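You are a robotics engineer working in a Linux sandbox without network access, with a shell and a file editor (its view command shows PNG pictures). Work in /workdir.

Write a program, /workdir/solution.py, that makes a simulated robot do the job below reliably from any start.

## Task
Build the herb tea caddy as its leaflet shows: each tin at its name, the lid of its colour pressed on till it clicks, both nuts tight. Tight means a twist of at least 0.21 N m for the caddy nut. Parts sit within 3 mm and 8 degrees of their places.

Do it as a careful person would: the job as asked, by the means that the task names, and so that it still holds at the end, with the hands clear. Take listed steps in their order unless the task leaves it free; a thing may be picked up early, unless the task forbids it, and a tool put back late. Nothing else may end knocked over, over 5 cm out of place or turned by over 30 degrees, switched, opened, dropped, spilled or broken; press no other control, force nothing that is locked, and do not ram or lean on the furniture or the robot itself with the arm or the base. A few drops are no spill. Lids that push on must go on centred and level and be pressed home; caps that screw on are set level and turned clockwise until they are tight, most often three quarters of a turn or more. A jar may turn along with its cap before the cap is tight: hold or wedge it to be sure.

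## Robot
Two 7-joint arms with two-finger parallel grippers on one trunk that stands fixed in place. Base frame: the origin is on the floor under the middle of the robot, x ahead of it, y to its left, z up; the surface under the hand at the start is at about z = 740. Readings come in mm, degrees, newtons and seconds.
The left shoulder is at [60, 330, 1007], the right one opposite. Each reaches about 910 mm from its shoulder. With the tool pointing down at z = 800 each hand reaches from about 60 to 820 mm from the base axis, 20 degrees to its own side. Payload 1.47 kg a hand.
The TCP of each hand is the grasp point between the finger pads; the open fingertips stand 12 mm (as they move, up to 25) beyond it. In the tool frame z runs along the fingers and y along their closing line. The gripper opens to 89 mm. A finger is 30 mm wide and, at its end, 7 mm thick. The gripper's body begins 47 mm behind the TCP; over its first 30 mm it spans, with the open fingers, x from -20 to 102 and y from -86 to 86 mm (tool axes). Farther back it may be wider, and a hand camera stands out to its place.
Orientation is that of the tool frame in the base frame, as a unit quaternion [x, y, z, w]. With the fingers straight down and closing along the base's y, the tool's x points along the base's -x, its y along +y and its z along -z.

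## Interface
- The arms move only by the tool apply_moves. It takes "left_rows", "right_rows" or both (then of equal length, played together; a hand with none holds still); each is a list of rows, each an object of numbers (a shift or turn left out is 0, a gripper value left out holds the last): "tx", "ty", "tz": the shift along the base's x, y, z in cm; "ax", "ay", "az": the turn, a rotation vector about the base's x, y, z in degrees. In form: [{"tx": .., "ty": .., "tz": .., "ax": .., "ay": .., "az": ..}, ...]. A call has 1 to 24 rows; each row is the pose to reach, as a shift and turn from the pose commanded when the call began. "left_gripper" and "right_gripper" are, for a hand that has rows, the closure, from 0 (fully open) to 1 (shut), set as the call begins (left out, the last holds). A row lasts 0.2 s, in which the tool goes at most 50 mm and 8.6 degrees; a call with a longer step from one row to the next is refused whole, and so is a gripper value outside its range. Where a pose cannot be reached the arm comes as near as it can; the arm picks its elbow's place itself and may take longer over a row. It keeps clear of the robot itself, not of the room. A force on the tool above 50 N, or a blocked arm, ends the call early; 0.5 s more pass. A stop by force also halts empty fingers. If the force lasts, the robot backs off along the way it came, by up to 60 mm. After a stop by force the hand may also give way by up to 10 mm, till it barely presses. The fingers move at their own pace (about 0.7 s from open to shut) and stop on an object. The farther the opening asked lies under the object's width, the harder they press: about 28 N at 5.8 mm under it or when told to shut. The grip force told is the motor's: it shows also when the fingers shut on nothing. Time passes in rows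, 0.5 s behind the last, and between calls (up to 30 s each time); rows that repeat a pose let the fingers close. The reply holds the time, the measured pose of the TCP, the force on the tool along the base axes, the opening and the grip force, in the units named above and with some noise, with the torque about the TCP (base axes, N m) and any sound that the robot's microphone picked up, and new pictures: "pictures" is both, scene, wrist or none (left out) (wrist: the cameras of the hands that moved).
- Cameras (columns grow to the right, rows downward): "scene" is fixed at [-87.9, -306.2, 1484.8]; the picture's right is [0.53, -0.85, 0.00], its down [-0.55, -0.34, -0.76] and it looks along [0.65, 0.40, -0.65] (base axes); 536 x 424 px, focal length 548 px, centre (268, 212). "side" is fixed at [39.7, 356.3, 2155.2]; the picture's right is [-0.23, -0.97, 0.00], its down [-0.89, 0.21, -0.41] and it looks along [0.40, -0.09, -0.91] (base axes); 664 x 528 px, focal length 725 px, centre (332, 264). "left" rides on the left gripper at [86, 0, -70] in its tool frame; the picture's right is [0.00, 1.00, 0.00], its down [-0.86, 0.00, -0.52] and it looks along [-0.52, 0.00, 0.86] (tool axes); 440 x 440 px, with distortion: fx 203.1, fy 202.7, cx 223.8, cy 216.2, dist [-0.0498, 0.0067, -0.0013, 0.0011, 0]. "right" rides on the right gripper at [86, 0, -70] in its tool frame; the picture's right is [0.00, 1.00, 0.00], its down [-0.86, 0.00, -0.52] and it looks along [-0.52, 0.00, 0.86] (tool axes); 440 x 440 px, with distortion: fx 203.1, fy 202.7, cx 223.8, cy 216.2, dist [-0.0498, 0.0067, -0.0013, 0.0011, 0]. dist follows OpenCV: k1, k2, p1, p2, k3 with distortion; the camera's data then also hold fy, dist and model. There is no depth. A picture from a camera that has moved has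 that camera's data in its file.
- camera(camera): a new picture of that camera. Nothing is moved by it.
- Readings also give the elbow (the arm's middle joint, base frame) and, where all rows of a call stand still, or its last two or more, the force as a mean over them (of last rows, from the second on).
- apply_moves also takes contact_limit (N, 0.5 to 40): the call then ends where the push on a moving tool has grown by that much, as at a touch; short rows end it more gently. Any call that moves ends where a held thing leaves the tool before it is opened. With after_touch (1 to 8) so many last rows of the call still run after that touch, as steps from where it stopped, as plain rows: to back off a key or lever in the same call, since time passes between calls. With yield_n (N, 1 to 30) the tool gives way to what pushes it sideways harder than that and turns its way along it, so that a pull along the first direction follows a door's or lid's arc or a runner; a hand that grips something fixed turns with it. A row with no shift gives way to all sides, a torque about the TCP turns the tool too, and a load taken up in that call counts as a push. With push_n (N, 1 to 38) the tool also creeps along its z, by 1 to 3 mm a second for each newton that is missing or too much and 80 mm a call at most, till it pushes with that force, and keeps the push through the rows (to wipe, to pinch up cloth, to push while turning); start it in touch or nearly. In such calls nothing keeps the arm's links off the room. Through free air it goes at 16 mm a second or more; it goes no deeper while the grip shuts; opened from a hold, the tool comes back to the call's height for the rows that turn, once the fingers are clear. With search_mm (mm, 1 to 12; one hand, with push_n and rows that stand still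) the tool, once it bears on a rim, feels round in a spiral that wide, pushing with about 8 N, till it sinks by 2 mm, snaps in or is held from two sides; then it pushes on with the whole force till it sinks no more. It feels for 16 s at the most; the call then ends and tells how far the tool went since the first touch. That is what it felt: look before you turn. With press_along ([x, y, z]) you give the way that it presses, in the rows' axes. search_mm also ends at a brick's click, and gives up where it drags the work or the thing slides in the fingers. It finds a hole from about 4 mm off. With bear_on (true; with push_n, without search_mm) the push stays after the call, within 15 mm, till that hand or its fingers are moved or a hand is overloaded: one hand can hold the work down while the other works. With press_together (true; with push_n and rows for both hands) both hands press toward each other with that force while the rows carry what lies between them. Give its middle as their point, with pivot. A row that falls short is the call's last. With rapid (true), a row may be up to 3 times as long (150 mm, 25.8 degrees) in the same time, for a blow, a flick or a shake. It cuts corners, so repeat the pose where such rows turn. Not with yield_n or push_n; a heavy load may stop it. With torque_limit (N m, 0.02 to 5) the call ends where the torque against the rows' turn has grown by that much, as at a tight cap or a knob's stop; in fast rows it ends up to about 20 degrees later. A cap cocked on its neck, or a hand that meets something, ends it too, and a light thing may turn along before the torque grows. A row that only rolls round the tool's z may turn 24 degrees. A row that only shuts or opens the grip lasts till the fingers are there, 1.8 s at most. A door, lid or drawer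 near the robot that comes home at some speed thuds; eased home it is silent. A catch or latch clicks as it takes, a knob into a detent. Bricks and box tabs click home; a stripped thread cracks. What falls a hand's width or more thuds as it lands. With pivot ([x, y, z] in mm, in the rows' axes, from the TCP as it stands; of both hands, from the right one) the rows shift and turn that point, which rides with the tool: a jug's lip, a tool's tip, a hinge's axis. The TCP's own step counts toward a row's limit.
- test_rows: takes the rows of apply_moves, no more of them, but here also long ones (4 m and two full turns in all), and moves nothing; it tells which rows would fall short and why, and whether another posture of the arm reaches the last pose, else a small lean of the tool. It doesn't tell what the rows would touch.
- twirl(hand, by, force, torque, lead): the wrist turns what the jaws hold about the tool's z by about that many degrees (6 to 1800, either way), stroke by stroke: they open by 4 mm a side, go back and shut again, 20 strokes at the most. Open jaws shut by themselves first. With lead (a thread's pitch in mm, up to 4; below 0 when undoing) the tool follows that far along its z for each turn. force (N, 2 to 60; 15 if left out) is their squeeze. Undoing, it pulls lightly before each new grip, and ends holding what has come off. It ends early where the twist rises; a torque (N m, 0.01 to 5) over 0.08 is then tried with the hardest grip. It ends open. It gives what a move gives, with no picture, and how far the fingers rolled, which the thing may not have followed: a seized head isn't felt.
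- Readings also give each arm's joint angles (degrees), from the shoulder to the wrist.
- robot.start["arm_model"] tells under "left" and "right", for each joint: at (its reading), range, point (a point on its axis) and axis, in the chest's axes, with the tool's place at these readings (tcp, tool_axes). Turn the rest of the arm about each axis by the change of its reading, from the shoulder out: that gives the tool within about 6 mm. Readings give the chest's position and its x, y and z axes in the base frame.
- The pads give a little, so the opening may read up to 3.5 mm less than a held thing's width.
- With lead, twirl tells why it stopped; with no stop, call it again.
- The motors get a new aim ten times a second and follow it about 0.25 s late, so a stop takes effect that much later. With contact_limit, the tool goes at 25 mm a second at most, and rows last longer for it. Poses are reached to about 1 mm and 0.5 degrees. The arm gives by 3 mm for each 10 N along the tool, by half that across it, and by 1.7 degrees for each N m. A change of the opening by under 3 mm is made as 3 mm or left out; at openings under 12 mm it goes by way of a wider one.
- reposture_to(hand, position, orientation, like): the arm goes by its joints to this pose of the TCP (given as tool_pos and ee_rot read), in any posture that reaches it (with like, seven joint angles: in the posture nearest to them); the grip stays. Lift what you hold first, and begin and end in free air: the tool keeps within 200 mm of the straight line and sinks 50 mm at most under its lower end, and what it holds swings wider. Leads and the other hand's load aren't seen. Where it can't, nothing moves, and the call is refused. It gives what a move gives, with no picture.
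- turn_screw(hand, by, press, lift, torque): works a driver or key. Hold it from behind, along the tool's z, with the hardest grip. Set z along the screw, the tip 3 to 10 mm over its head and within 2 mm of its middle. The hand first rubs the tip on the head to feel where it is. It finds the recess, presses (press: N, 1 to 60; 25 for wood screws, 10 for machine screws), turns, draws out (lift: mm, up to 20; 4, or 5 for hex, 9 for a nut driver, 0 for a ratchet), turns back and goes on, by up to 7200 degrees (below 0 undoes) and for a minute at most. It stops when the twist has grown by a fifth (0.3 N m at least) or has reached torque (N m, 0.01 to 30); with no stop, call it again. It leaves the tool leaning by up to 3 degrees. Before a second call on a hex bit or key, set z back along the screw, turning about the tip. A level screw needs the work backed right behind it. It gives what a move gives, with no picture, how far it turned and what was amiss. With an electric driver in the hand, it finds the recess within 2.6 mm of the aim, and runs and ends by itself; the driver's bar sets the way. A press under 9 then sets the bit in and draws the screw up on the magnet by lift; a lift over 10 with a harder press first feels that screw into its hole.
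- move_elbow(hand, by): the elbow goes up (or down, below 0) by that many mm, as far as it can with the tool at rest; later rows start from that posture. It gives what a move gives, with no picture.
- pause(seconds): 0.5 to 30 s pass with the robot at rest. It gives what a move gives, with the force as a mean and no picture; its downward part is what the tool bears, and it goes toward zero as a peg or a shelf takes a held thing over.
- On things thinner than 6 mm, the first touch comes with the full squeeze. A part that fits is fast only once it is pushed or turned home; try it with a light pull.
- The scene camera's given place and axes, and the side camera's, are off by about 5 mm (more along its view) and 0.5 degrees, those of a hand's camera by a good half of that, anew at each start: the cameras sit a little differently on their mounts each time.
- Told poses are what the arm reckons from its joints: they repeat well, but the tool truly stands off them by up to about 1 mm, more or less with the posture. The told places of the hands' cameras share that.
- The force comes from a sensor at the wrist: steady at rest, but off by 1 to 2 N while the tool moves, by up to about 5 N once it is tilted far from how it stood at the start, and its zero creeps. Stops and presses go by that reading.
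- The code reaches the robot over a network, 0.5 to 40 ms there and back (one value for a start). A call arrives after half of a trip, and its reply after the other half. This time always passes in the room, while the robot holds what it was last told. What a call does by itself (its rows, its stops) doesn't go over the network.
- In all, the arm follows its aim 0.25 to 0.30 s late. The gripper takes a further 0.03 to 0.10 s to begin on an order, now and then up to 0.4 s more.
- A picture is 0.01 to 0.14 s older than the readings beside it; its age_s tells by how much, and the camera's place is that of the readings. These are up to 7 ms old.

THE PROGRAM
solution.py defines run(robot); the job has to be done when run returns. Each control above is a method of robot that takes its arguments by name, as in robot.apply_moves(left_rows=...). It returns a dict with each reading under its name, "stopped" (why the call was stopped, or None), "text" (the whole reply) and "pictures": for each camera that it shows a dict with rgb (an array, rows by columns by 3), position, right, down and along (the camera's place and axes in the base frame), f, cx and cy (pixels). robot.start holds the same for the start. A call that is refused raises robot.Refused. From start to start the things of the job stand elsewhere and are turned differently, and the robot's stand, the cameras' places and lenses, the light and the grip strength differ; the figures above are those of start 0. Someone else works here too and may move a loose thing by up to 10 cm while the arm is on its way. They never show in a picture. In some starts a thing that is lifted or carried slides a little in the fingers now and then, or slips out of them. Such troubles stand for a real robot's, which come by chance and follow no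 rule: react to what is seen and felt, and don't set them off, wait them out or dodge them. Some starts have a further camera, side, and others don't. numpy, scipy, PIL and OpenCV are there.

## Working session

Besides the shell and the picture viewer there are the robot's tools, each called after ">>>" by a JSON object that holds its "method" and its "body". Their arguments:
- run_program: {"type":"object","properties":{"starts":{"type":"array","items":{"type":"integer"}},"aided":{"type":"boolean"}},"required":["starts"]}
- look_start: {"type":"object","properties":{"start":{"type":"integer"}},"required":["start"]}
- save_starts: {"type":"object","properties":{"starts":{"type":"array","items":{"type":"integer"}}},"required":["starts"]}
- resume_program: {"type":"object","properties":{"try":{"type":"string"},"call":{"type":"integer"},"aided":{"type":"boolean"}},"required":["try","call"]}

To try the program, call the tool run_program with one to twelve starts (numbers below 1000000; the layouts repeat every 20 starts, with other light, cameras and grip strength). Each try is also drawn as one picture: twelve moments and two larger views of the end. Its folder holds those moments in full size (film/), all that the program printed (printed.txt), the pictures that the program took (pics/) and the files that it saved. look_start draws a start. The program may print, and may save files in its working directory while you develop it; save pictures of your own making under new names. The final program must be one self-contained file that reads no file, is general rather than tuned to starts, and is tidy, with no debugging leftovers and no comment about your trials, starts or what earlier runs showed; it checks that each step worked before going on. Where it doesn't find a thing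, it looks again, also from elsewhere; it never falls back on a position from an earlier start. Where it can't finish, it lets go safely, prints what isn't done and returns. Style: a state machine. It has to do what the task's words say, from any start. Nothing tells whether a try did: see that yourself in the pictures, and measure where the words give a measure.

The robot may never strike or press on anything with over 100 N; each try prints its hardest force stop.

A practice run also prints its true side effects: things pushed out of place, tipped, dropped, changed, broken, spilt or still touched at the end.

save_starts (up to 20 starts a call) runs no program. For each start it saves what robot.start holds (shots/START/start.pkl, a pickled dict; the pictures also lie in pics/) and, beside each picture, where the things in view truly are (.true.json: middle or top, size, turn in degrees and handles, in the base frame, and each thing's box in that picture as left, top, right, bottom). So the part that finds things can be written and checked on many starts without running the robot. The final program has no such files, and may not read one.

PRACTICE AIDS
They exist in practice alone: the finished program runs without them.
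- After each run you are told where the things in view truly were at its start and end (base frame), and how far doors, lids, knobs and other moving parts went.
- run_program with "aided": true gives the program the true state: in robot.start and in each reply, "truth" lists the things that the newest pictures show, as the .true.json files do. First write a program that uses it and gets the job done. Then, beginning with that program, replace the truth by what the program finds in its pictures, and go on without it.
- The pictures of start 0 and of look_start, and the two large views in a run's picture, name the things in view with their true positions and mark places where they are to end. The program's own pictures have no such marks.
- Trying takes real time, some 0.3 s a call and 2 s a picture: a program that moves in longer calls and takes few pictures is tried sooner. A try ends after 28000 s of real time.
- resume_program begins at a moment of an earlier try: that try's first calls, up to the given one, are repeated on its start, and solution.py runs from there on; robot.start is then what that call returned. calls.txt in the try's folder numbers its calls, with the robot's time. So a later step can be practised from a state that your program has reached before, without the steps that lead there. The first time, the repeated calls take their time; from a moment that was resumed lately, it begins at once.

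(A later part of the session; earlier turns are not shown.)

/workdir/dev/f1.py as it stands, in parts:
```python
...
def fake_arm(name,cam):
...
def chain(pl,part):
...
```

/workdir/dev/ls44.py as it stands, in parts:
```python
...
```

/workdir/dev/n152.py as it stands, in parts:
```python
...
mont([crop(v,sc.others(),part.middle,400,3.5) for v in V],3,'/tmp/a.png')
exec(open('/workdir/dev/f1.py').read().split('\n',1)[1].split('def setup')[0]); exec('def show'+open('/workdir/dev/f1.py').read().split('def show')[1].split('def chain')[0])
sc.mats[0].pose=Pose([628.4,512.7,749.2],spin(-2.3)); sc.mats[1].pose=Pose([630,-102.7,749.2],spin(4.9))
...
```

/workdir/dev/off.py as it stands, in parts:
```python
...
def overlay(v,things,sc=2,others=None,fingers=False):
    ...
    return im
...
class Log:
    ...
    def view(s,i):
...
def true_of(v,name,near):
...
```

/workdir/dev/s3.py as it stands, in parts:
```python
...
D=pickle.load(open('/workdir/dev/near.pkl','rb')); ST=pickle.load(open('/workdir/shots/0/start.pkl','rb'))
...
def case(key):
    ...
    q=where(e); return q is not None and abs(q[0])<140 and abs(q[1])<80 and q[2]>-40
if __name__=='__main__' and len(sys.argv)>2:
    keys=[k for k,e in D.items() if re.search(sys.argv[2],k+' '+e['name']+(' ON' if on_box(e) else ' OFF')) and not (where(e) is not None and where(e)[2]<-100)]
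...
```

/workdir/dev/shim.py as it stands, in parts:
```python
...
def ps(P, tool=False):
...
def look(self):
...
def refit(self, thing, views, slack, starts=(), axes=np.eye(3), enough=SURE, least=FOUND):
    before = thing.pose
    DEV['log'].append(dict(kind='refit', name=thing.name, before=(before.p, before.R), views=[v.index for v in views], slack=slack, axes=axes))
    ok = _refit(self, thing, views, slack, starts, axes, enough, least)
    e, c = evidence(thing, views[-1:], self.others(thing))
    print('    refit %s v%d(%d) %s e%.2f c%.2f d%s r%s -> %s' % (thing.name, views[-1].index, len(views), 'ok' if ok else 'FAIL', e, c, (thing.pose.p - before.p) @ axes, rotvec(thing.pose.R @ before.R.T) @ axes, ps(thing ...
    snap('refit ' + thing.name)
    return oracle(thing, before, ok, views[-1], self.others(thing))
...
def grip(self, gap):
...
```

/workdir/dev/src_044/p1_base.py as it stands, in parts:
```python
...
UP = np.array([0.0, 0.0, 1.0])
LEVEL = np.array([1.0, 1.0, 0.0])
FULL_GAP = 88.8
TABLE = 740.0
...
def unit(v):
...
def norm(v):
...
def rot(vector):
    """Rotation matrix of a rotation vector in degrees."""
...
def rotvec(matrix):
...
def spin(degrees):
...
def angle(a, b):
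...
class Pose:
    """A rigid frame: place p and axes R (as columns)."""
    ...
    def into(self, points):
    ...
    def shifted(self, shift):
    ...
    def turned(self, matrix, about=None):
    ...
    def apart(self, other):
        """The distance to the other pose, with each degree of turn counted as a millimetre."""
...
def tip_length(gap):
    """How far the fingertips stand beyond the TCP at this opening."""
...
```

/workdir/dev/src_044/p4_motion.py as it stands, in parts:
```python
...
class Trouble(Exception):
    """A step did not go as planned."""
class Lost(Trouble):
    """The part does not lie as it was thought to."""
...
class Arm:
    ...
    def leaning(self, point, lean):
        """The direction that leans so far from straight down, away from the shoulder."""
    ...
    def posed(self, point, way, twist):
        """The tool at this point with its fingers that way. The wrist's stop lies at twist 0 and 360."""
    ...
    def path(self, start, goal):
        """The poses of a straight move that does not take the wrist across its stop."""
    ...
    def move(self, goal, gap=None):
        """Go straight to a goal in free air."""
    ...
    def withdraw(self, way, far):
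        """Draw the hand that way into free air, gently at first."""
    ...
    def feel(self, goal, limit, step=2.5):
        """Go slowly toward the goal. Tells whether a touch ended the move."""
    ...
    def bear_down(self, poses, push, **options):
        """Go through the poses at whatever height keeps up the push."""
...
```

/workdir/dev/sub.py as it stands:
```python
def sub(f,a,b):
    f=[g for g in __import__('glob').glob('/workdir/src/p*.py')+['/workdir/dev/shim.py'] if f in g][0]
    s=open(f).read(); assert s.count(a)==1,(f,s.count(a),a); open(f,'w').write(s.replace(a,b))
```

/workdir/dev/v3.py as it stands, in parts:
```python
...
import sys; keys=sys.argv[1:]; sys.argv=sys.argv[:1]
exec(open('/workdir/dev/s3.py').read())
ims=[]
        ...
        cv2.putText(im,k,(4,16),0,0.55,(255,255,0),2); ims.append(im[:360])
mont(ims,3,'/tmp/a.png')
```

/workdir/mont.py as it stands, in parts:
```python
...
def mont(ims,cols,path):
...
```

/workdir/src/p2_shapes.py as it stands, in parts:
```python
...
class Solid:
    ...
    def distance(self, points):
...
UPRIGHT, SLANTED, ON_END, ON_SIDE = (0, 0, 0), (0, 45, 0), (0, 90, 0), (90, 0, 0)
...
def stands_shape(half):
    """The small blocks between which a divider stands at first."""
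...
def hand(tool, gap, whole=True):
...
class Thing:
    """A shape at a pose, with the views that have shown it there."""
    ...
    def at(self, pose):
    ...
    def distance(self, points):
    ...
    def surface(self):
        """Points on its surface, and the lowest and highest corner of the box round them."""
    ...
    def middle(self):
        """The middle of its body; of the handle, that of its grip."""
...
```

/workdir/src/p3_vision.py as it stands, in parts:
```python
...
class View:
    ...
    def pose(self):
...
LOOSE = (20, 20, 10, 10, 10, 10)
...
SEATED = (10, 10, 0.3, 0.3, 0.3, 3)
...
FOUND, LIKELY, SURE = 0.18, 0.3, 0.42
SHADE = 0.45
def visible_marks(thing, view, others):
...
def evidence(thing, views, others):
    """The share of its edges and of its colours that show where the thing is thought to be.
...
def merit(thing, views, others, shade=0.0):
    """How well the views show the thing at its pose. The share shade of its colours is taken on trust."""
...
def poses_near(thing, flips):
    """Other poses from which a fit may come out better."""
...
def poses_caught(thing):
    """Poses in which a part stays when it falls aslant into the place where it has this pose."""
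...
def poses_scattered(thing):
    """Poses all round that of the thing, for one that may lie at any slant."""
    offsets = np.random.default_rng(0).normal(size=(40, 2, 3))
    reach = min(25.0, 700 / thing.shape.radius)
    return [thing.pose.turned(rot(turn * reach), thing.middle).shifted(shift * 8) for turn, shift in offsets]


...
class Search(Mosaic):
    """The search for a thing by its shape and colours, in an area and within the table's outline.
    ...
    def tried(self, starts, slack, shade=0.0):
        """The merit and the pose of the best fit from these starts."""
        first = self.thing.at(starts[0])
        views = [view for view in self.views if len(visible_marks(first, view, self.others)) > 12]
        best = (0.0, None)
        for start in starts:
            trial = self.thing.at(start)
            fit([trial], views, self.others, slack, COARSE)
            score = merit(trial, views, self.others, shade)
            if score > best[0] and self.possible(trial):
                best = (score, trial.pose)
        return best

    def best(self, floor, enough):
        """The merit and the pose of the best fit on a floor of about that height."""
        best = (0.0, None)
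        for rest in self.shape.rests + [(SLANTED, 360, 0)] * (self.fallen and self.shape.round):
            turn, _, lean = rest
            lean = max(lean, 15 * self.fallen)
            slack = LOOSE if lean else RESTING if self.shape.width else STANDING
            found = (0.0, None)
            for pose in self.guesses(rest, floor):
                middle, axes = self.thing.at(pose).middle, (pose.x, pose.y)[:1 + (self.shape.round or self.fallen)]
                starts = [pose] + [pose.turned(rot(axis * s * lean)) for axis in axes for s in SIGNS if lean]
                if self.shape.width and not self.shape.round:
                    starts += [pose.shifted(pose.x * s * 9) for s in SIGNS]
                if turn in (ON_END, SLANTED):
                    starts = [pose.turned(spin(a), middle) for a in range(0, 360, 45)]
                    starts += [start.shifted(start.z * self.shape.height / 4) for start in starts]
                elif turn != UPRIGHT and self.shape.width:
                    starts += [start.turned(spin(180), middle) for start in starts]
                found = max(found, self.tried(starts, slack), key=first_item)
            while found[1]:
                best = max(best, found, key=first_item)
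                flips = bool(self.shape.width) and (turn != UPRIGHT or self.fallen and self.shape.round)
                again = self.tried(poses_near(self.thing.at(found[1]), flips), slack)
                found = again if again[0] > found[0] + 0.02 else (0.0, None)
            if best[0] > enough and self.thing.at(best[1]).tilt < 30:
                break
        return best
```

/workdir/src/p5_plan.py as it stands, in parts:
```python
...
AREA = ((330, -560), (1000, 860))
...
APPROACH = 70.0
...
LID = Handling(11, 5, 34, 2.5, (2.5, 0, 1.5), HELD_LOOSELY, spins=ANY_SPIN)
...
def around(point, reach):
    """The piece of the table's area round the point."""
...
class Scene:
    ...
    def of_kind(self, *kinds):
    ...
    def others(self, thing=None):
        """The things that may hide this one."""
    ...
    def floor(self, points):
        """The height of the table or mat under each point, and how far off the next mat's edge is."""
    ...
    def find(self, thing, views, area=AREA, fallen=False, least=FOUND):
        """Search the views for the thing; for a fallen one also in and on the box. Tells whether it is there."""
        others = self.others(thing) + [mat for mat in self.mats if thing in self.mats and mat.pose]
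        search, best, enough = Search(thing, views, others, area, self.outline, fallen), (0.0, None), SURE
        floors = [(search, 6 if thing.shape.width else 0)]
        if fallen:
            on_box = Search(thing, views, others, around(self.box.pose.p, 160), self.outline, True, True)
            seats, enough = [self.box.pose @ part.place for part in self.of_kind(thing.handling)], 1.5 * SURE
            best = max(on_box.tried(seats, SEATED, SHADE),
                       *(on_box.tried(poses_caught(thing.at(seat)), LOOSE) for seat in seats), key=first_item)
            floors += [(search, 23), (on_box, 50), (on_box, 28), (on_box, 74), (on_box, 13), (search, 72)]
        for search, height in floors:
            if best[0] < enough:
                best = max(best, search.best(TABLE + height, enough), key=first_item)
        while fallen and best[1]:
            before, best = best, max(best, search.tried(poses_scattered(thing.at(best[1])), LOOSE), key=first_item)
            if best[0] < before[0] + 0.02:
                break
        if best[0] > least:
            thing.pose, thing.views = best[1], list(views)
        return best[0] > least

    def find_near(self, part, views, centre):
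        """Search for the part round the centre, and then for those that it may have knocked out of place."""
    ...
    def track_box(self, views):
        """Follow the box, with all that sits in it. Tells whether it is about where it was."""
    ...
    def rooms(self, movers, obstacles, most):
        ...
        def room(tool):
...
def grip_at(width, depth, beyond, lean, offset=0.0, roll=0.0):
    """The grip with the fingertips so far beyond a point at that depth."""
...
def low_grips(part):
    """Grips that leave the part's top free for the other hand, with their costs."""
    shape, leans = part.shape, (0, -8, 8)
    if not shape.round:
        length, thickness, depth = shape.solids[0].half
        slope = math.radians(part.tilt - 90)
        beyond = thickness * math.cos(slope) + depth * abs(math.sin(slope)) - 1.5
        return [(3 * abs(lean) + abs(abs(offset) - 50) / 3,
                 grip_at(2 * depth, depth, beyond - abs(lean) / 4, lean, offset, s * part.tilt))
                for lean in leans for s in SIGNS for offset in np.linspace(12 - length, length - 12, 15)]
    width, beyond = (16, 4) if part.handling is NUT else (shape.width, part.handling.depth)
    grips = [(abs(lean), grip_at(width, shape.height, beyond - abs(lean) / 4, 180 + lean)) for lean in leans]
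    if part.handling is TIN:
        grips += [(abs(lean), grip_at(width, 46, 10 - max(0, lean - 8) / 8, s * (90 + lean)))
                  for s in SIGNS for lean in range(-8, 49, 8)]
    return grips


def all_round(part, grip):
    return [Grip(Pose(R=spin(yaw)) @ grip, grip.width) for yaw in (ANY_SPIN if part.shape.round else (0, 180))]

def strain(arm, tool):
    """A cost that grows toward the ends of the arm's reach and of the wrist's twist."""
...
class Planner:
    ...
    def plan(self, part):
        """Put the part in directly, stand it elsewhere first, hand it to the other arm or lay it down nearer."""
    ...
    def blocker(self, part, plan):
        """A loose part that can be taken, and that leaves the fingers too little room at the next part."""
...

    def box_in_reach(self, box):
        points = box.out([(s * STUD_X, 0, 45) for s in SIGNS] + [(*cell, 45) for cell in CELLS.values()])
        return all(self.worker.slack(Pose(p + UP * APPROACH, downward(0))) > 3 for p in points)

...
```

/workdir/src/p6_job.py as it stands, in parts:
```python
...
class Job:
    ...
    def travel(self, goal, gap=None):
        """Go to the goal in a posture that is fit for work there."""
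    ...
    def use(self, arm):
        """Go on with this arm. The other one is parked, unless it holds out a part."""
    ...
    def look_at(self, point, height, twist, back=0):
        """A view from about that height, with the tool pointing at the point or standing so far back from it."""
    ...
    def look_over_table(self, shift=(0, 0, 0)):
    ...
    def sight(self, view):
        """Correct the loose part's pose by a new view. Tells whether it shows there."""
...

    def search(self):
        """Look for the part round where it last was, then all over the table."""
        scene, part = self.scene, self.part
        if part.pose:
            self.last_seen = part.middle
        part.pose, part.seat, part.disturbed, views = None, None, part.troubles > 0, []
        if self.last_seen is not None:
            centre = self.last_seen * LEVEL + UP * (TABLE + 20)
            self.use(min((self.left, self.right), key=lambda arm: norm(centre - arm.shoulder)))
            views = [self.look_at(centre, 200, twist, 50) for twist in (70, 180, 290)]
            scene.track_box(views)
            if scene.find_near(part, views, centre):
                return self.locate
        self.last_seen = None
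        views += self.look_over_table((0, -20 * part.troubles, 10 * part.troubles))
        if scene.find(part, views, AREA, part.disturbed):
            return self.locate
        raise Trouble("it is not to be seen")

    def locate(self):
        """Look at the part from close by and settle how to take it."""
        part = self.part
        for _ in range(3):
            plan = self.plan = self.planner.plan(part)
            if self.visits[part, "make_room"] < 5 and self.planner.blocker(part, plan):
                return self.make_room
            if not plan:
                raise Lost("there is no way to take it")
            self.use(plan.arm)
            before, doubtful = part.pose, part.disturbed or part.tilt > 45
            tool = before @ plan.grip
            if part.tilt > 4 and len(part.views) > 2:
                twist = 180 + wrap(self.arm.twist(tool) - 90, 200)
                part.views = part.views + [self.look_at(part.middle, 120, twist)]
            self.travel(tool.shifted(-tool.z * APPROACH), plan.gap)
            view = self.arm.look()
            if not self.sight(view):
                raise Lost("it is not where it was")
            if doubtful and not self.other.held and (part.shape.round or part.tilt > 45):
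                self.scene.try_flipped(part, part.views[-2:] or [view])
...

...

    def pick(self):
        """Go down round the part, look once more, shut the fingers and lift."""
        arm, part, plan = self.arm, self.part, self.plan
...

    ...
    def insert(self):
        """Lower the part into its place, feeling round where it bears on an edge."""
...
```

```bash
cd /workdir && cat > /tmp/e.py <<'EOF'
import sys; sys.path.insert(0,'dev')
from sub import sub
sub('p3','score = merit(trial, views, self.others, shade)','score = merit(trial, self.views, self.others, shade)')
sub('p3','''        first = self.thing.at(starts[0])
        views = [view for view in self.views if len(visible_marks(first, view, self.others)) > 12]
''','''        views = [view for view in self.views if len(visible_marks(self.thing.at(starts[0]), view, [])) > 12]
''')
sub('p3','''    def best(self, floor, enough):''','''    def bettered(self, found, starts_from, slack):
        """Go on from a merit and a pose for as long as the starts round that pose give better fits."""
        while found[1]:
            before, found = found, max(found, self.tried(starts_from(self.thing.at(found[1])), slack), key=first_item)
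            if found[0] < before[0] + 0.02:
                break
        return found

    def best(self, floor, enough):''')
sub('p3','''            while found[1]:
                best = max(best, found, key=first_item)
                flips = bool(self.shape.width) and (turn != UPRIGHT or self.fallen and self.shape.round)
                again = self.tried(poses_near(self.thing.at(found[1]), flips), slack)
                found = again if again[0] > found[0] + 0.02 else (0.0, None)
''','''            flips = bool(self.shape.width) and (turn != UPRIGHT or self.fallen and self.shape.round)
            best = max(best, self.bettered(found, functools.partial(poses_near, flips=flips), slack), key=first_item)
''')
s=open('src/p5_plan.py').read()
a=s.index('        search, best, enough = Search('); b=s.index('        if best[0] > least:\n            thing.pose, thing.views')
s=s[:a]+'''        search = Search(thing, views, others, area, self.outline, fallen)
        floors, found, enough = [(search, 6 if thing.shape.width else 0)], [], SURE
        if fallen:
            on_box = Search(thing, views, others, around(self.box.pose.p, 160), self.outline, True, True)
            seats, enough = [self.box.pose @ part.place for part in self.of_kind(thing.handling)], 1.5 * SURE
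            found = [on_box.tried(seats, SEATED, SHADE)] + [on_box.tried(poses_caught(thing.at(seat)), LOOSE)
                                                            for seat in seats]
            floors += [(search, 23), (on_box, 50), (on_box, 28), (on_box, 74), (on_box, 13), (search, 72)]
        for where, height in floors:
            if all(score < enough for score, _ in found):
                found.append(where.best(TABLE + height, enough))
        if fallen:
            found = [search.bettered(one, poses_scattered, LOOSE) for one in sorted(found, key=first_item)[-4:]]
        best = max(found, key=first_item)
'''+s[b:]
open('src/p5_plan.py','w').write(s)
sub('p3','''    return [thing.pose.turned(rot(turn * reach), thing.middle).shifted(shift * 8) for turn, shift in offsets]
''','''    poses = [thing.pose.turned(rot(turn * reach), thing.middle).shifted(shift * 8) for turn, shift in offsets]
    return [thing.flipped] + poses
''')
sub('p3','reach = min(25.0, 700 / thing.shape.radius)','reach = min(20.0, 700 / thing.shape.radius)')
EOF
python /tmp/e.py; export OMP_NUM_THREADS=1 OPENBLAS_NUM_THREADS=1; (python dev/s3.py 0 . > /tmp/o0 2>&1 &  python dev/s3.py 1 . > /tmp/o1 2>&1; wait); sort -k2,3 /tmp/o0 /tmp/o1 > /tmp/new.txt; grep -v "| ok" /tmp/new.txt; grep -c "| ok" /tmp/new.txt
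```

```text
Still running in the background as job /tmp/bash_jobs.1000/3a0ee202aa04 (pid 23330).
```

```bash
cat /tmp/bash_jobs.1000/3a0ee202aa04/stdout
```

```text
203:27   long divider         [  52. -109.  -40.] t73  ref 0.72 | BAD  d1 t106 e0.79 c0.91 6s
201:28   pink tin             [-149.  252.  -26.] t88  ref 0.64 | BAD  d27 t104 e0.59 c0.78 32s
201:86   purple tin           [-101.  204.  -27.] t90  ref 0.39 | BAD  d17 t133 e0.58 c0.92 76s
217:114  blue tin             [-97. -11.  23.] t90  ref 0.55 | BAD  d7 t91 e0.66 c0.54 36s
201:164  handle               [  9. 144. -37.] t95  ref 0.54 | BAD  d6 t104 e0.67 c0.86 24s
217:177  handle               [ -47. -163.  -35.] t81  ref 0.47 | BAD  d7 t98 e0.57 c0.78 59s
204:141  orange lid           [152. 203. -11.] t130 ref 0.66 | BAD  d235 t39 e0.89 c0.85 10s
203:149  purple lid           [  4. 150. -43.] t180 ref 0.69 | BAD  d3 t3 e0.82 c0.90 16s
215:203  purple lid           [-106.  -93.  -27.] t127 ref 0.73 | BAD  d1 t56 e0.80 c0.94 16s
217:154  purple lid           [32.  5. 33.] t118 ref 0.48 | BAD  d1 t62 e0.82 c0.60 33s
215:110  purple tin           [ -90. -277.  -27.] t90  ref 0.50 | BAD  d34 t106 e0.58 c0.91 28s
216:106  purple tin           [-173. -132.  -18.] t90  ref 0.43 | BAD  d2 t112 e0.56 c0.84 42s
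200:144  yellow lid           [ -63. -155.  -43.] t180 ref 0.79 | BAD  d1 t5 e0.88 c0.92 13s
65
```

```bash
cd /workdir && cat > /tmp/e.py <<'EOF'
import sys; sys.path.insert(0,'dev')
from sub import sub
s=open('src/p6_job.py').read()
a=s.index('    def search(self):'); b=s.index('    def locate(self):')
s=s[:a]+'''    def search(self):
        """Look for the part round where it last was, then all over the table. If it is far off, look again there."""
        scene, part = self.scene, self.part
        centre = self.last_seen = part.middle * LEVEL + UP * (TABLE + 20) if part.pose else self.last_seen
        part.pose, part.seat, part.disturbed, views = None, None, part.troubles > 0, []
        if centre is not None:
            self.use(min((self.left, self.right), key=lambda arm: norm(centre - arm.shoulder)))
            views = [self.look_at(centre, 200, twist, 50) for twist in (70, 180, 290)]
            scene.track_box(views)
            scene.find_near(part, views, centre)
        if not part.pose:
            self.last_seen = None
            views += self.look_over_table((0, -20 * part.troubles, 10 * part.troubles))
            if not scene.find(part, views, AREA, part.disturbed):
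                raise Trouble("it is not to be seen")
        far = centre is None or norm((part.middle - centre) * LEVEL) > 130
        return self.search if far and self.visits[part, "search"] <= 2 * part.troubles else self.locate

'''+s[b:]
open('src/p6_job.py','w').write(s)
EOF
python /tmp/e.py; cat dev/f1.py; python dev/ls44.py 044 | grep -v "  *$" | grep -i "there is\|GIVEUP" | cut -c1-150
```

```text
exec(open('/workdir/dev/off.py').read())
def fake_arm(name,cam):
    a=Arm.__new__(Arm); a.name,a.side=name,1 if name=='left' else -1; a.shoulder=np.array([60,330*a.side,1007.]); a.held=None; a.camera=cam; return a
def setup(run,pic):
    L=Log(run); sc=L.scene(pic=pic); first=L.scene(tag='survey')
    sc.stands=[Thing("stands", stands_shape(p.shape.solids[0].half[0]), p.pose) for p in first.parts[:3]]
    return L,sc,Planner(sc,fake_arm('left',L.cams['left']),fake_arm('right',L.cams['right']))
def show(pl,part):
    t=time.time(); p=pl.plan(part); tool=part.pose@p.grip
    print('plan',p.arm.name,ps(tool),'grip',ps(p.grip),'w',p.grip.width,'gap',p.gap,'cost %.0f'%p.cost,'spot',ps(p.spot),'%.1fs'%(time.time()-t)); return p
def chain(pl,part):
    p=show(pl,part); a=p.arm; hold=centred(part,p.grip.inverse())
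    if hold.z[2]>-0.5:
        t=time.time(); a.held,a.hold,a.width=part,hold,p.grip.width
        g=pl.meeting(a,part); part.pose=g@hold; print(' give',g.p,'z',g.z*10,'x',g.x*10,'tw %.0f'%a.twist(g),'%.1fs'%(time.time()-t))
        pl.scene.hands=[hand(g,a.width)]; q=show(pl,part); T=part.pose@q.grip; print(' take z',T.z*10,'x',T.x*10,'tw %.0f'%q.arm.twist(T))
        a.held=None; pl.scene.hands=[]
        if q.arm is pl.helper: t=time.time(); c,s=pl.spot(q.arm,part,centred(part,q.grip.inverse())); print(' spot',c,ps(s),'%.1fs'%(time.time()-t))
if 0:
  for run,pic,name,ids in (('029_start60',19,'long divider',(17,18,19)),('029_start62',91,'purple tin',(89,90,91)),('029_start62',36,'pink tin',(34,35,36))):
    L,sc,pl=setup(run,pic); part=[p for p in sc.parts if p.name==name][0]; c=part.middle; part.pose=None; part.troubles=1
    V=[L.view(i) for i in ids]; t=time.time()
    sc.find(part,V,(c[:2]-230,c[:2]+230),True); print(name,ps(part.pose),part.middle,'%.2f %.2f'%evidence(part,V,sc.others(part)),'%.1fs'%(time.time()-t),true_of(V[-1],name,c))
    sc.settle(part); print(' settled',part.middle)
    chain(pl,part)
200 109 blue tin [-503.7 -255.9 -720.7] t90  e0.22 c0.00 there is no wa|there is no wa|GIVEUP
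200 125 green lid [-67.6 -30.3 -14.7] t126  e0.74 c0.67 there is no wa|there is no wa|GIVEUP
200 182 handle [-16.4 178.2 -28.7] t97  e0.70 c0.78 it is not wher|the fingers me|GIVEUP
201 28 pink tin [-148.5 251.7 -25.7] t88  e0.69 c0.94 the fingers me|the fingers me|GIVEUP
201 54 yellow tin [-59.9 27.5 -7.7] t0  e0.75 c0.36 it is not wher|it is not wher|GIVEUP
201 164 handle [ 9.3 144.4 -36.7] t95  e0.63 c0.86 it is not wher|it is not wher|GIVEUP
203 16 long divider [ 52. -108.7 -39.7] t73  e0.87 c0.88 there is no wa|there is no wa|GIVEUP
203 84 green tin [ 587.2 129.4 -720.7] t90  e0.36 c0.41 there is no wa|apply_moves wa|GIVEUP
204 141 orange lid None  it is not wher|there is no wa|it does not sh
207 126 blue tin [-179.9 -518.5 -766.7] t90  e0.43 c0.35 there is no wa|the left arm f|GIVEUP
207 163 purple lid [ 24.4 -33.3 32.3] t9  e0.91 c0.79 it is not wher|there is no wa|GIVEUP
215 137 pink lid [ 20.7 82.1 -24.7] t91  e0.92 c0.96 there is no wa|there is no wa
215 203 purple lid [-106. -92.6 -26.7] t127  e0.76 c0.96 there is no wa|there is no wa|GIVEUP
217 20 firstX [-128.9 -75. -40.7] t100  e0.88 c0.86 there is no wa|there is no wa|GIVEUP
217 132 green lid [-13.5 16.8 19.3] t63  e0.72 c0.76 there is no wa|there is no wa|GIVEUP
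217 154 purple lid [31.6 4.9 33.3] t118  e0.83 c0.57 there is no wa|there is no wa|GIVEUP
```

```bash
cd /workdir && cat > dev/p3.py <<'EOF'
# plans for the fallen parts of near.pkl at their reference poses
import sys; pat=sys.argv[1] if len(sys.argv)>1 else '.'; sys.argv=sys.argv[:1]
exec(open('/workdir/dev/s3.py').read())
exec(open('/workdir/dev/f1.py').read().split('\n',1)[1].split('def setup')[0])
def planned(k):
    e,sc,part,V=case(k); part.pose=Pose(*e['after'][0])
    for p in sc.parts[:sc.parts.index(part)]: p.done=True
    if not hasattr(planned,k[:3]):
        first=Log('044_start'+k[:3]).scene(tag='survey'); setattr(planned,k[:3],[Thing("stands", stands_shape(p.shape.solids[0].half[0]), p.pose) for p in first.parts[:3]])
    sc.stands=getattr(planned,k[:3])
    return e,sc,part,V,Planner(sc,fake_arm('left',V[0].camera),fake_arm('right',V[0].camera))
if __name__=='__main__' and pat!='none':
  for k,e in D.items():
    if not re.search(pat,k+' '+e['name']) or not e['after'] or where(e)[2]<-100: continue
    e,sc,part,V,pl=planned(k); t=time.time(); p=pl.plan(part)
    b=pl.blocker(part,p)
    if not p or p.cost>100 or b or pat!='.': print(k,part.name,sc.box.pose.into(part.middle).round(),'t%.0f'%part.tilt,'blocker',b and b.name,p and '%s cost %.0f w%.0f gap%.0f slant %.0f spot %s'%(p.arm.name,p.cost,p.grip.width,p.gap,angle((part.pose@p.grip).z,-UP),bool(p.spot)),'%.0fs'%(time.time()-t),flush=True)
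EOF
export OMP_NUM_THREADS=1 OPENBLAS_NUM_THREADS=1; python dev/p3.py .
```

```text
200:125 green lid [-67. -30. -14.] t128 blocker None None 1s
203:16 long divider [  53. -109.  -40.] t74 blocker second cross divider None 1s
203:27 long divider [  53. -109.  -40.] t75 blocker None None 0s
203:98 orange tin [ 62. -24.  11.] t56 blocker None left cost 113 w46 gap53 slant 18 spot True 7s
215:203 purple lid [-106.  -93.  -27.] t124 blocker None None 0s
217:20 first cross divider [-129.  -76.  -40.] t99 blocker first nut None 1s
217:27 first cross divider [-130.  -75.  -41.] t99 blocker None None 1s
217:132 green lid [-13.  16.  20.] t62 blocker None None 2s
217:154 purple lid [33.  4. 33.] t117 blocker None None 3s
```

```bash
cd /workdir && cat > /tmp/e.py <<'EOF'
import sys; sys.path.insert(0,'dev')
from sub import sub
sub('p5','''                  for s in SIGNS for lean in range(-8, 49, 8)]
    return grips
''','''                  for s in SIGNS for lean in range(-8, 49, 8)]
    if part.handling is LID:
        grips += [(40 - 2 * inward, grip_at(shape.height, shape.height / 2, inward - width / 2, 0, roll=s * 90))
                  for s in SIGNS for inward in (7, 12)]
    return grips
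''')
sub('p5','''    def box_in_reach(self, box):''','''    def drag(self, part):
        """An arm, its pose with the shut fingertips on the part, and a shift that gives the part more room."""
        scene, skin = self.scene, part.surface()[0]
        things, rated = scene.others(part) + scene.stands, []
        least = np.minimum(scene.rooms([part], things, 3.0), 3.0) - 2
        for a, far in itertools.product(range(0, 360, 30), (25, 45, 70, 100)):
            shift = spin(a)[:, 0] * far
            way = [part.at(part.pose.shifted(shift * share)) for share in np.linspace(1, 0, far // 10, False)]
            inward = cv2.pointPolygonTest(np.float32(scene.outline), way[0].middle[:2].tolist(), True)
            if inward > 25 and (scene.rooms(way, things, 3.0) > least).all():
                rise = scene.floor(skin + shift)[0] - scene.floor(skin)[0]
                cost = far / 5 - scene.rooms(way[:1], things, 45.0).min() + max(0, 70 - inward) / 2
                cost += max(0, norm((way[0].middle - self.worker.shoulder) * LEVEL) - 650) / 5
                rated.append((cost + rise.max() + 2 * scene.floor(skin + shift)[0].std(), shift))
        for _, shift in sorted(rated, key=first_item):
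            for ahead, lean, arm in itertools.product((0, 10), (0, 15, 30), (self.worker, self.helper)):
                point = part.middle + unit(shift) * ahead
                point[2] = skin[np.linalg.norm((skin - point) * LEVEL, axis=1) < 14, 2].max(initial=0)
                axis = arm.leaning(point, lean)
                for twist in sorted(range(60, 301, 20), key=lambda twist: abs(twist - 180)):
                    tool = arm.posed(point - axis * tip_length(0), axis, twist)
                    stops = [tool.shifted(shift * share) for share in (0, 0.5, 1)]
                    if (max(strain(arm, stop) for stop in stops) < math.inf
                            and all(stops[-1].apart(tried) > 25 for tried in part.shunned)
                            and scene.rooms([hand(stop, 0) for stop in stops], things, 3.0).min() > 2):
                        return arm, tool, shift
        return None

    def box_in_reach(self, box):''')
EOF
python /tmp/e.py; cat > /tmp/a.py <<'EOF'
import sys; keys=sys.argv[1:]; sys.argv=[sys.argv[0],'none']
exec(open('/workdir/dev/p3.py').read())
for k in keys:
    e,sc,part,V,pl=planned(k); t=time.time(); p=pl.plan(part); d=pl.drag(part)
    print(k,part.name,ps(part.pose),'plan',p and '%s cost %.0f w%.0f gap%.0f slant %.0f'%(p.arm.name,p.cost,p.grip.width,p.gap,angle((part.pose@p.grip).z,-UP)),'drag',d and (d[0].name,ps(d[1]),d[2]),'%.1fs'%(time.time()-t))
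    if p and p.grip.width==14: chain(pl,part)
    elif d:
        part.pose=part.pose.shifted(d[2]); part.pose=part.pose.shifted(-UP*(part.surface()[0][:,2]-sc.floor(part.surface()[0])[0]).min()); p=pl.plan(part); print('     then',p and round(p.cost))
EOF
python /tmp/a.py 203:16 203:27 215:203 215:137 217:20 217:132 217:154 201:28 200:182 201:164 204:127 204:203
```

```text
203:16 long divider [526.6 378.1 754.9|177/74] plan None drag ('left', '[525.5 360.6 781.1|4/180]', array([-25.,   0.,   0.])) 0.6s
     then None
203:27 long divider [526.4 378.1 754.5|177/75] plan None drag ('left', '[525.3 360.5 780.8|4/180]', array([-60.6,  35. ,   0. ])) 0.5s
     then 45
215:203 purple lid [614.6 -22.8 759.1|139/124] plan None drag ('left', '[620.0 -25.1 811.4|-32/180]', array([45.,  0.,  0.])) 1.4s
     then 52
215:137 pink lid [479.1 145.6 764.7|75/90] plan right cost 57 w49 gap69 slant 45 drag ('left', '[474.7 148.5 810.1|-24/150]', array([-39. ,  22.5,   0. ])) 1.4s
     then 44
217:20 first cross divider [526.0 332.0 746.5|168/99] plan None drag ('left', '[529.9 349.7 779.7|2/180]', array([45.,  0.,  0.])) 0.7s
     then 301
217:132 green lid [539.1 208.1 812.9|4/62] plan right cost 50 w14 gap26 slant 28 drag None 2.5sTraceback (most recent call last):
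  File "/tmp/a.py", line 6, in <module>
    if p and p.grip.width==14: chain(pl,part)
                               ^^^^^
NameError: name 'chain' is not defined
```

```bash
cd /workdir && cat > /tmp/e.py <<'EOF'
import sys; sys.path.insert(0,'dev')
from sub import sub
s=open('src/p5_plan.py').read()
a=s.index('    def drag(self, part):'); b=s.index('    def box_in_reach(self, box):')
s=s[:a]+'''    def roomier_shifts(self, part):
        """The shifts along the table that bring the part into more room, the best first."""
        scene, skin = self.scene, part.surface()[0]
        things, rated = scene.others(part) + scene.stands, []
        least = scene.rooms([part], things, 3.0) - 2
        for a, far in itertools.product(range(0, 360, 15), (25, 45, 70, 100)):
            shift = spin(a)[:, 0] * far
            way = [part.at(part.pose.shifted(shift * share)) for share in np.linspace(1, 0, far // 10, False)]
            inward = cv2.pointPolygonTest(np.float32(scene.outline), way[0].middle[:2].tolist(), True)
            if inward > 25 and (scene.rooms(way, things, 3.0) > least).all():
                room = np.min([thing.distance(skin + shift) for thing in things], axis=0).clip(max=45)
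                floor, outward = scene.floor(skin + shift)[0], norm((way[0].middle - self.worker.shoulder) * LEVEL)
                cost = far / 10 + max(0, 70 - inward) / 3 + max(0, outward - 650) / 5 + 2 * floor.std()
                rated.append((cost + max(0, floor.max() - part.bottom) / 2 - room.mean() - room.min() / 2, shift))
        return [shift for _, shift in sorted(rated, key=first_item)]

    def drag(self, part):
        """An arm, its pose with the shut fingertips on top of the part, and the shift by which it drags the part."""
        skin, things = part.surface()[0], self.scene.others(part) + self.scene.stands
        twists = sorted(range(60, 301, 20), key=lambda twist: abs(twist - 180))
        for shift, ahead, lean, arm in itertools.product(self.roomier_shifts(part), (0, 10), (0, 15, 30),
                                                         (self.worker, self.helper)):
            point = part.middle + unit(shift) * ahead
            point[2] = skin[np.linalg.norm((skin - point) * LEVEL, axis=1) < 14, 2].max(initial=0)
            axis = arm.leaning(point, lean)
            for tool in (arm.posed(point - axis * tip_length(0), axis, twist) for twist in twists):
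                stops = [tool.shifted(shift * share) for share in (0, 0.5, 1)]
                if (max(strain(arm, stop) for stop in stops) < math.inf
                        and all(norm(stops[-1].p - tried.p) > 25 for tried in part.shunned)
                        and self.scene.rooms([hand(stop, 0) for stop in stops], things, 3.0).min() > 2):
                    return arm, tool, shift
        return None

'''+s[b:]
open('src/p5_plan.py','w').write(s)
s=open('dev/p3.py').read().replace("def planned(k):","exec('def show'+open('/workdir/dev/f1.py').read().split('def show')[1].split('if 0:')[0])\ndef planned(k):"); open('dev/p3.py','w').write(s)
EOF
python /tmp/e.py; python /tmp/a.py 203:16 203:27 215:203 215:137 217:20 217:132 217:154 201:28 200:182 201:164 204:127 204:203
```

```text
203:16 long divider [526.6 378.1 754.9|177/74] plan None drag ('left', '[525.5 360.6 781.1|4/180]', array([ 43.5, -11.6,   0. ])) 0.7s
     then None
203:27 long divider [526.4 378.1 754.5|177/75] plan None drag ('left', '[525.3 360.5 780.8|4/180]', array([-60.6,  35. ,   0. ])) 0.6s
     then 45
215:203 purple lid [614.6 -22.8 759.1|139/124] plan None drag ('left', '[620.0 -25.1 811.4|-32/180]', array([ 43.5, -11.6,   0. ])) 1.5s
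     then 38
215:137 pink lid [479.1 145.6 764.7|75/90] plan right cost 57 w49 gap69 slant 45 drag ('left', '[474.7 148.5 810.1|-24/150]', array([-39. ,  22.5,   0. ])) 1.6s
     then 44
217:20 first cross divider [526.0 332.0 746.5|168/99] plan None drag ('left', '[529.9 349.7 779.7|2/180]', array([24.1, -6.5,  0. ])) 1.4s
     then None
217:132 green lid [539.1 208.1 812.9|4/62] plan right cost 50 w14 gap26 slant 28 drag None 2.6s
plan right [550.7 184.6 847.1|18/152] grip [21.2 -36.8 -7.0|30/90] w 14.0 gap 26.0 cost 50 spot None 2.3s
 give [546.6 -35.  901.2] z [ 3.8  7.1 -6. ] x [ 8.4 -0.   5.3] tw 162 0.2s
plan left [555.6 8.3 887.0|-118/127] grip [0.0 0.0 11.7|-60/180] w 49.0 gap 69.0 cost 1 spot None 0.0s
 take z [ 3.8 -7.1 -6. ] x [-3.8 -7.1  6. ] tw 109
217:154 purple lid [510.8 166.6 819.5|60/117] plan right cost 33 w14 gap34 slant 29 drag None 0.3s
plan right [515.0 155.0 855.6|46/151] grip [-18.7 32.4 -7.0|30/90] w 14.0 gap 34.0 cost 33 spot None 0.0s
 give [567.6 -31.4 900.1] z [-2.5  7.1 -6.6] x [-9.3  0.   3.6] tw 321 0.2s
plan left [562.9 8.3 887.8|-70/131] grip [0.0 0.0 11.7|120/180] w 49.0 gap 69.0 cost 0 spot None 0.0s
 take z [-2.5 -7.1 -6.6] x [ 2.5 -7.1  6.6] tw 131
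201:28 pink tin [770.9 -2.0 765.0|12/87] plan right cost 9 w60 gap80 slant 30 drag ('left', '[758.8 29.8 810.5|-23/165]', array([-86.6,  50. ,   0. ])) 2.1s
     then 45
200:182 handle [502.4 367.2 756.0|-151/101] plan left cost 46 w14 gap34 slant 4 drag ('left', '[499.0 373.2 792.6|6/180]', array([-45.,   0.,   0.])) 0.4s
plan left [451.1 346.3 770.1|29/176] grip [54.0 -16.0 -10.1|180/79] w 14.0 gap 34.0 cost 46 spot None 0.0s
 give [506.3  18.  871.7] z [ 1.6 -7.7 -6.1] x [9.7 0.  2.6] tw 208 0.3s
plan right [558.8 -5.4 884.3|0/128] grip [0.0 0.0 7.0|180/180] w 18.0 gap 38.0 cost 0 spot None 0.0s
 take z [ 1.6  7.7 -6.1] x [9.7 0.  2.6] tw 154
 spot 0.0762852592027898 [576.1 -9.9 831.0|180/0] 0.0s
201:164 handle [577.5 135.8 749.6|-171/98] plan right cost 37 w14 gap21 slant 2 drag ('left', '[578.6 129.0 784.7|-41/180]', array([24.1,  6.5,  0. ])) 5.4s
plan right [608.4 133.8 768.2|9/178] grip [-30.9 16.5 -9.2|180/82] w 14.0 gap 21.0 cost 37 spot None 0.7s
 give [583.6 -17.8 940.9] z [ 3.3  7.5 -5.7] x [8.7 0.  5. ] tw 163 0.2s
plan left [547.3 5.3 918.0|0/125] grip [12.0 0.0 7.0|180/180] w 18.0 gap 38.0 cost 12 spot None 0.0s
 take z [ 3.3 -7.5 -5.7] x [8.7 0.  5. ] tw 200
204:127 yellow lid [625.1 188.8 814.7|-9/57] plan left cost 28 w49 gap69 slant 20 drag None 1.7s
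204:203 handle [532.8 92.5 747.9|173/143] plan right cost 28 w14 gap26 slant 1 drag ('left', '[533.2 96.7 789.0|-26/180]', array([ 50. , -86.6,   0. ])) 1.4s
plan right [479.2 102.9 767.8|-7/179] grip [54.0 -9.4 -19.3|180/37] w 14.0 gap 26.0 cost 28 spot None 0.5s
 give [612.9 -21.3 868.6] z [-0.8  9.5 -3.1] x [-9.7  0.   2.6] tw 320 0.3s
plan left [560.6 6.6 882.2|-0/108] grip [0.0 0.0 7.0|-0/180] w 18.0 gap 38.0 cost 0 spot None 0.0s
 take z [-0.8 -9.5 -3.1] x [ 9.7 -0.  -2.6] tw 224
```

```bash
cd /workdir && cat > /tmp/e.py <<'EOF'
import sys; sys.path.insert(0,'dev')
from sub import sub
sub('p6','''                return self.make_room
            if not plan:
''','''                return self.make_room
            drags = self.visits[part, "drag"]
            stuck = not plan or part.tilt > 30 and len(part.shunned) > 1 + 3 * drags
            if stuck and drags < 5 and not (self.left.held or self.right.held) and self.planner.drag(part):
                return self.drag
            if not plan:
''')
sub('p6','''    def pick(self):
''','''    def drag(self):
        """Draw a part that the fingers cannot take into more room, with their shut tips on its top."""
        part, before = self.part, self.part.middle
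        arm, tool, shift = self.planner.drag(part)
        self.use(arm)
        self.travel(tool.shifted(-tool.z * APPROACH), FULL_GAP)
        if not self.sight(arm.look()):
            raise Lost("it is not where it was")
        part.shunned.append(tool.shifted(shift))
        tool = tool.shifted(part.middle - before)
        arm.grip(0)
        arm.move(tool.shifted(-tool.z * 25))
        if arm.feel(tool.shifted(tool.z * 12), 2.5):
            arm.bear_down([tool.shifted(shift * share) for share in np.linspace(0, 1, 4 + round(norm(shift) / 5))], 4)
            part.pose = part.pose.shifted(shift)
        arm.withdraw(-tool.z, APPROACH)
        return self.search

    def pick(self):
''')
EOF
python /tmp/e.py; W=175 ./lg 044_start200 'DROPPING handle' 70 | grep -v "^ *#\|true box" | cut -c1-175 | head -60
```

```text
DROPPING handle [-3.8 10.2 144.5|-0.0/7.6]
!!TROUBLE dropped
handle: dropped
RECOVER: handle  (t 1470)
SEARCH: handle  (t 1472)
refit box v185(3) ok e0.93 c0.82 d[ 0.2 -0.1 -0. ] r[ 0. -0.  0.] -> [554.7 238.0 789.7|18.4/0.0]
NEAR true handle at box [-16.4 178.2 -28.7] tilt 97 yaw -151 NEARMISS
oracle [502.4 367.2 756.0|-150.8/101.0] e0.70 c0.78
LOCATE: handle  (t 1485)
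plan handle left tool [451.1 346.3 770.1|29.2/3.7] tw207 slack343 pitch101 gap34 spot None 0.0s
refit handle v187(5) ok e0.66 c0.84 d[ 0.6 -0.2 -0.6] r[-1.2 -2.9 -0.3] -> [503.0 367.0 755.4|-150.8/98.5]
true handle d[-0.3  0.1  0.4] tilt1(97) yaw0.2 
refit handle v187(1) ok e0.61 c0.73 d[ 1.7  0.7 -0. ] r[ 0.  -0.   0.4] -> [504.7 367.7 758.0|-150.5/98.5]
true handle d[1.2 0.7 3. ] tilt1(97) yaw0.5 MISS
flip? handle as is e0.57 c0.77 flipped e0.20 c0.01 
plan handle left tool [546.5 399.4 780.8|29.5/5.7] tw201 slack251 pitch98 gap34 spot None 0.0s
refit handle v189(7) ok e0.66 c0.77 d[-1.5 -0.7 -2.3] r[-0.1 -0.  -0.3] -> [503.2 367.1 755.7|-150.8/98.3]
true handle d[-0.1  0.2  0.6] tilt1(97) yaw0.2 
refit handle v189(1) ok e0.69 c0.79 d[-0.3  0.4 -0. ] r[-0.  -0.  -0.6] -> [502.9 367.5 758.0|-151.4/98.3]
true handle d[-0.1  0.8  3. ] tilt1(97) yaw-0.4 
flip? handle as is e0.46 c0.83 flipped e0.19 c0.02 
PICK: handle  (t 1509)
refit handle v190(8) ok e0.49 c0.83 d[ 0.5 -0.4 -2.3] r[-0.2  0.1  0.7] -> [503.3 367.1 755.7|-150.7/98.2]
true handle d[-0.   0.2  0.6] tilt1(97) yaw0.3 
refit handle v190(1) ok e0.41 c0.79 d[-0.9 -0.6 -0. ] r[-0.   0.  -0.9] -> [502.4 366.5 757.8|-151.6/98.2]
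true handle d[-0.4 -0.1  2.7] tilt1(97) yaw-0.6 
LIFT: handle  (t 1515)
CARRY: handle  (t 1518)
HOLD_OUT: handle  (t 1518)
refit handle v191(1) ok e0.43 c0.77 d[  0.2   1.3 -13.6] r[-14.3  -0.4  -0.2] -> [502.1 364.5 841.5|-151.5/83.9]
true handle d[-1.  -0.5  9.2] tilt-7(91) yaw0.5 MISS
LOCATE: handle  (t 1523)
plan handle right tool [557.4 -4.9 924.5|-1.0/51.2] tw158 slack272 pitch0 gap38 spot None 0.0s
refit handle v192(1) ok e0.44 c0.53 d[-2.1  3.9  2.5] r[-3.1  1.1 -3.9] -> [558.1 3.7 922.6|177.0/48.0]
true handle d[-4.4  6.6  7.2] tilt-8(56) yaw-2.0 MISS
plan handle right tool [544.7 -0.0 921.2|-3.0/48.0] tw154 slack280 pitch0 gap38 spot None 0.0s
refit handle v193(1) FAIL e0.24 c0.39 d[0. 0. 0.] r[0. 0. 0.] -> [558.1 3.7 922.6|177.0/48.0]
true handle d[-4.4  7.6  7.2] tilt-8(56) yaw-2.0 MISS
!!TROUBLE it is not where it was
handle: it is not where it was
RECOVER: handle  (t 1532)
CARRY: handle  (t 1537)
HOLD_OUT: handle  (t 1537)
```

```bash
cd /workdir && for s in 201 203 204 215 216 217; do echo "== $s"; W=150 ./lg 044_start$s 'DROPPING handle' 400 | grep -v "^ *#\|true box\|refit box" | grep "TROUBLE\|MISS\|HOLD_OUT\|TAKE_OVER\|INSERT\|FAIL\|CHOOSE" | cut -c1-130 | head -16; done
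```

```text
== 201
!!TROUBLE dropped
NEAR true handle at box [  9.3 144.4 -36.7] tilt 95 yaw -171 NEARMISS
true handle d[-0.4 -1.2  2.6] tilt8(95) yaw0.9 MISS
true handle d[-4.4  9.2  9.6] tilt8(95) yaw-0.7 MISS
true handle d[-0.2 -2.6  9.6] tilt8(95) yaw2.5 MISS
true handle d[-2.6 -2.  12.2] tilt8(95) yaw2.4 MISS
true handle d[-2.5 -0.8 12.2] tilt8(95) yaw0.2 MISS
HOLD_OUT: handle  (t 1464)
true handle d[-2.2 -1.  18. ] tilt10(91) yaw-0.3 MISS
refit handle v174(1) FAIL e0.08 c0.46 d[0. 0. 0.] r[0. 0. 0.] -> [559.7 -0.5 919.4|-179.9/56.9]
true handle d[ -5.5 -14.3   9. ] tilt8(49) yaw-2.9 MISS
!!TROUBLE it is not where it was
HOLD_OUT: handle  (t 1479)
true handle d[ -5.5 -13.7   9.4] tilt-4(49) yaw-2.2 MISS
refit handle v176(1) FAIL e0.20 c0.30 d[0. 0. 0.] r[0. 0. 0.] -> [559.9 -0.3 879.4|179.7/43.3]
true handle d[  0.5 -11.4  12.6] tilt-5(48) yaw-2.3 MISS
== 203
!!TROUBLE dropped
NEAR true handle at box [ -26.  -111.2  -23.7] tilt 85 yaw 163 NEARMISS
HOLD_OUT: handle  (t 1380)
TAKE_OVER: handle  (t 1402)
CHOOSE: handle  (t 1424)
INSERT: handle  (t 1446)
CHOOSE: handle  (t 1456)
== 204
!!TROUBLE dropped
NEAR true handle at box [  4.1  96.5 -10.7] tilt 143 yaw 173 NEARMISS
true handle d[0.2 1.6 3.3] tilt-1(143) yaw-0.2 MISS
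HOLD_OUT: handle  (t 1691)
TAKE_OVER: handle  (t 1711)
INSERT: handle  (t 1726)
CHOOSE: handle  (t 1736)
== 215
!!TROUBLE dropped
NEAR true handle at box [  -2.5 -168.4  -32.7] tilt 101 yaw 81 NEARMISS
true handle d[-7.3  7.3  0.3] tilt-0(101) yaw-0.2 MISS
HOLD_OUT: handle  (t 1875)
true handle d[1.1 5.3 6.1] tilt2(90) yaw-0.1 MISS
true handle d[ 1.8 -4.9  3.7] tilt8(46) yaw-1.4 MISS
true handle d[ 2.  -8.1  2.5] tilt9(46) yaw-0.6 MISS
true handle d[ 1.4 -5.1  4. ] tilt10(46) yaw-0.8 MISS
TAKE_OVER: handle  (t 1894)
true handle d[-0.5 -3.6 -1.2] tilt-2(2) yaw0.3 MISS
INSERT: handle  (t 1907)
CHOOSE: handle  (t 1928)
== 216
!!TROUBLE dropped
NEAR true handle at box [  3.4 164.4 -36.7] tilt 95 yaw -91 NEARMISS
true handle d[ 0.  -4.7  0.4] tilt1(95) yaw-0.8 MISS
HOLD_OUT: handle  (t 1496)
true handle d[ 0.4 -5.4  3.4] tilt5(91) yaw-0.9 MISS
true handle d[5.  6.9 5.2] tilt10(44) yaw0.7 MISS
true handle d[2.9 7.5 4.4] tilt12(44) yaw1.6 MISS
true handle d[2.3 8.1 3.8] tilt11(44) yaw2.1 MISS
true handle d[1.8 7.7 4.6] tilt12(44) yaw1.2 MISS
TAKE_OVER: handle  (t 1515)
CHOOSE: handle  (t 1532)
INSERT: handle  (t 1556)
CHOOSE: handle  (t 1566)
== 217
!!TROUBLE dropped
NEAR true handle at box [ -47.3 -163.3  -34.7] tilt 81 yaw 31 NEARMISS
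true handle d[-1.6  0.5 -0.2] tilt5(81) yaw0.4 MISS
true handle d[-4.6  0.6 -0.2] tilt5(81) yaw-0.5 MISS
true handle d[-5.1  0.5 -0.2] tilt5(81) yaw-0.5 MISS
refit handle v184(1) FAIL e0.31 c0.88 d[0. 0. 0.] r[0. 0. 0.] -> [426.1 295.0 757.7|30.5/85.9]
true handle d[-5.1  0.5 -0.2] tilt5(81) yaw-0.5 MISS
!!TROUBLE it is not between the fingers
NEAR true handle at box [ -47.2 -163.4  -34.7] tilt 81 yaw 31 NEARMISS
true handle d[-4.   0.2 -2. ] tilt1(81) yaw-0.5 MISS
true handle d[-3.1  0.8 -2. ] tilt1(81) yaw-0.7 MISS
true handle d[-4.  -1.6 -2. ] tilt1(81) yaw-2.6 MISS
true handle d[-4.4 -1.3 -2. ] tilt1(81) yaw-3.0 MISS
true handle d[-3.8 -0.3 -2. ] tilt1(81) yaw-3.7 MISS
HOLD_OUT: handle  (t 1422)
true handle d[-5.8 -0.8 -2.6] tilt-1(89) yaw-0.7 MISS
```

```bash
cd /workdir && cat > dev/hh.py <<'EOF'
# views of the lying or handed handle with poses fitted at the true centre
exec(open('/workdir/dev/off.py').read())
def true_pose(v,near,R0):
    q=true_of(v,'handle',near); c=np.array(q['centre'],float)
    C=[spin(q['yaw']+h)@rot((s*q['tilt'],0,0)) for s in SIGNS for h in (0,180)]
    R=min(C,key=lambda R:norm(rotvec(R@R0.T))); return Pose(c+R[:,2]*41,R)
def hcase(run,i):
    L=LOGS.setdefault(run,None) or Log(run); LOGS[run]=L; v=L.view(i); sc=L.scene(pic=i); part=sc.parts[15]
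    return v,sc,part,true_pose(v,part.middle,part.pose.R)
LOGS={}
if __name__=='__main__' and len(sys.argv)>1:
    ims=[]
    for a in sys.argv[1:]:
        s,i=a.split(':'); v,sc,part,T=hcase('044_start'+s,int(i)); t=part.at(T)
        im=overlay(v,[t],2,sc.others(part))[:720]; cv2.putText(im,a+' e%.2f c%.2f'%evidence(t,[v],sc.others(part)),(4,20),0,0.7,(255,255,0),2); ims.append(im)
    mont(ims,2,'/tmp/a.png')
EOF
python dev/hh.py 201:168 201:170 200:191 200:192
```

```text
Traceback (most recent call last):
  File "/workdir/dev/hh.py", line 14, in <module>
    s,i=a.split(':'); v,sc,part,T=hcase('044_start'+s,int(i)); t=part.at(T)
                                  ~~~~~^^^^^^^^^^^^^^^^^^^^^^
  File "/workdir/dev/hh.py", line 8, in hcase
    L=LOGS.setdefault(run,None) or Log(run); LOGS[run]=L; v=L.view(i); sc=L.scene(pic=i); part=sc.parts[15]
                                                                          ~~~~~~~^^^^^^^
  File "<string>", line 60, in scene
IndexError: list index out of range
```

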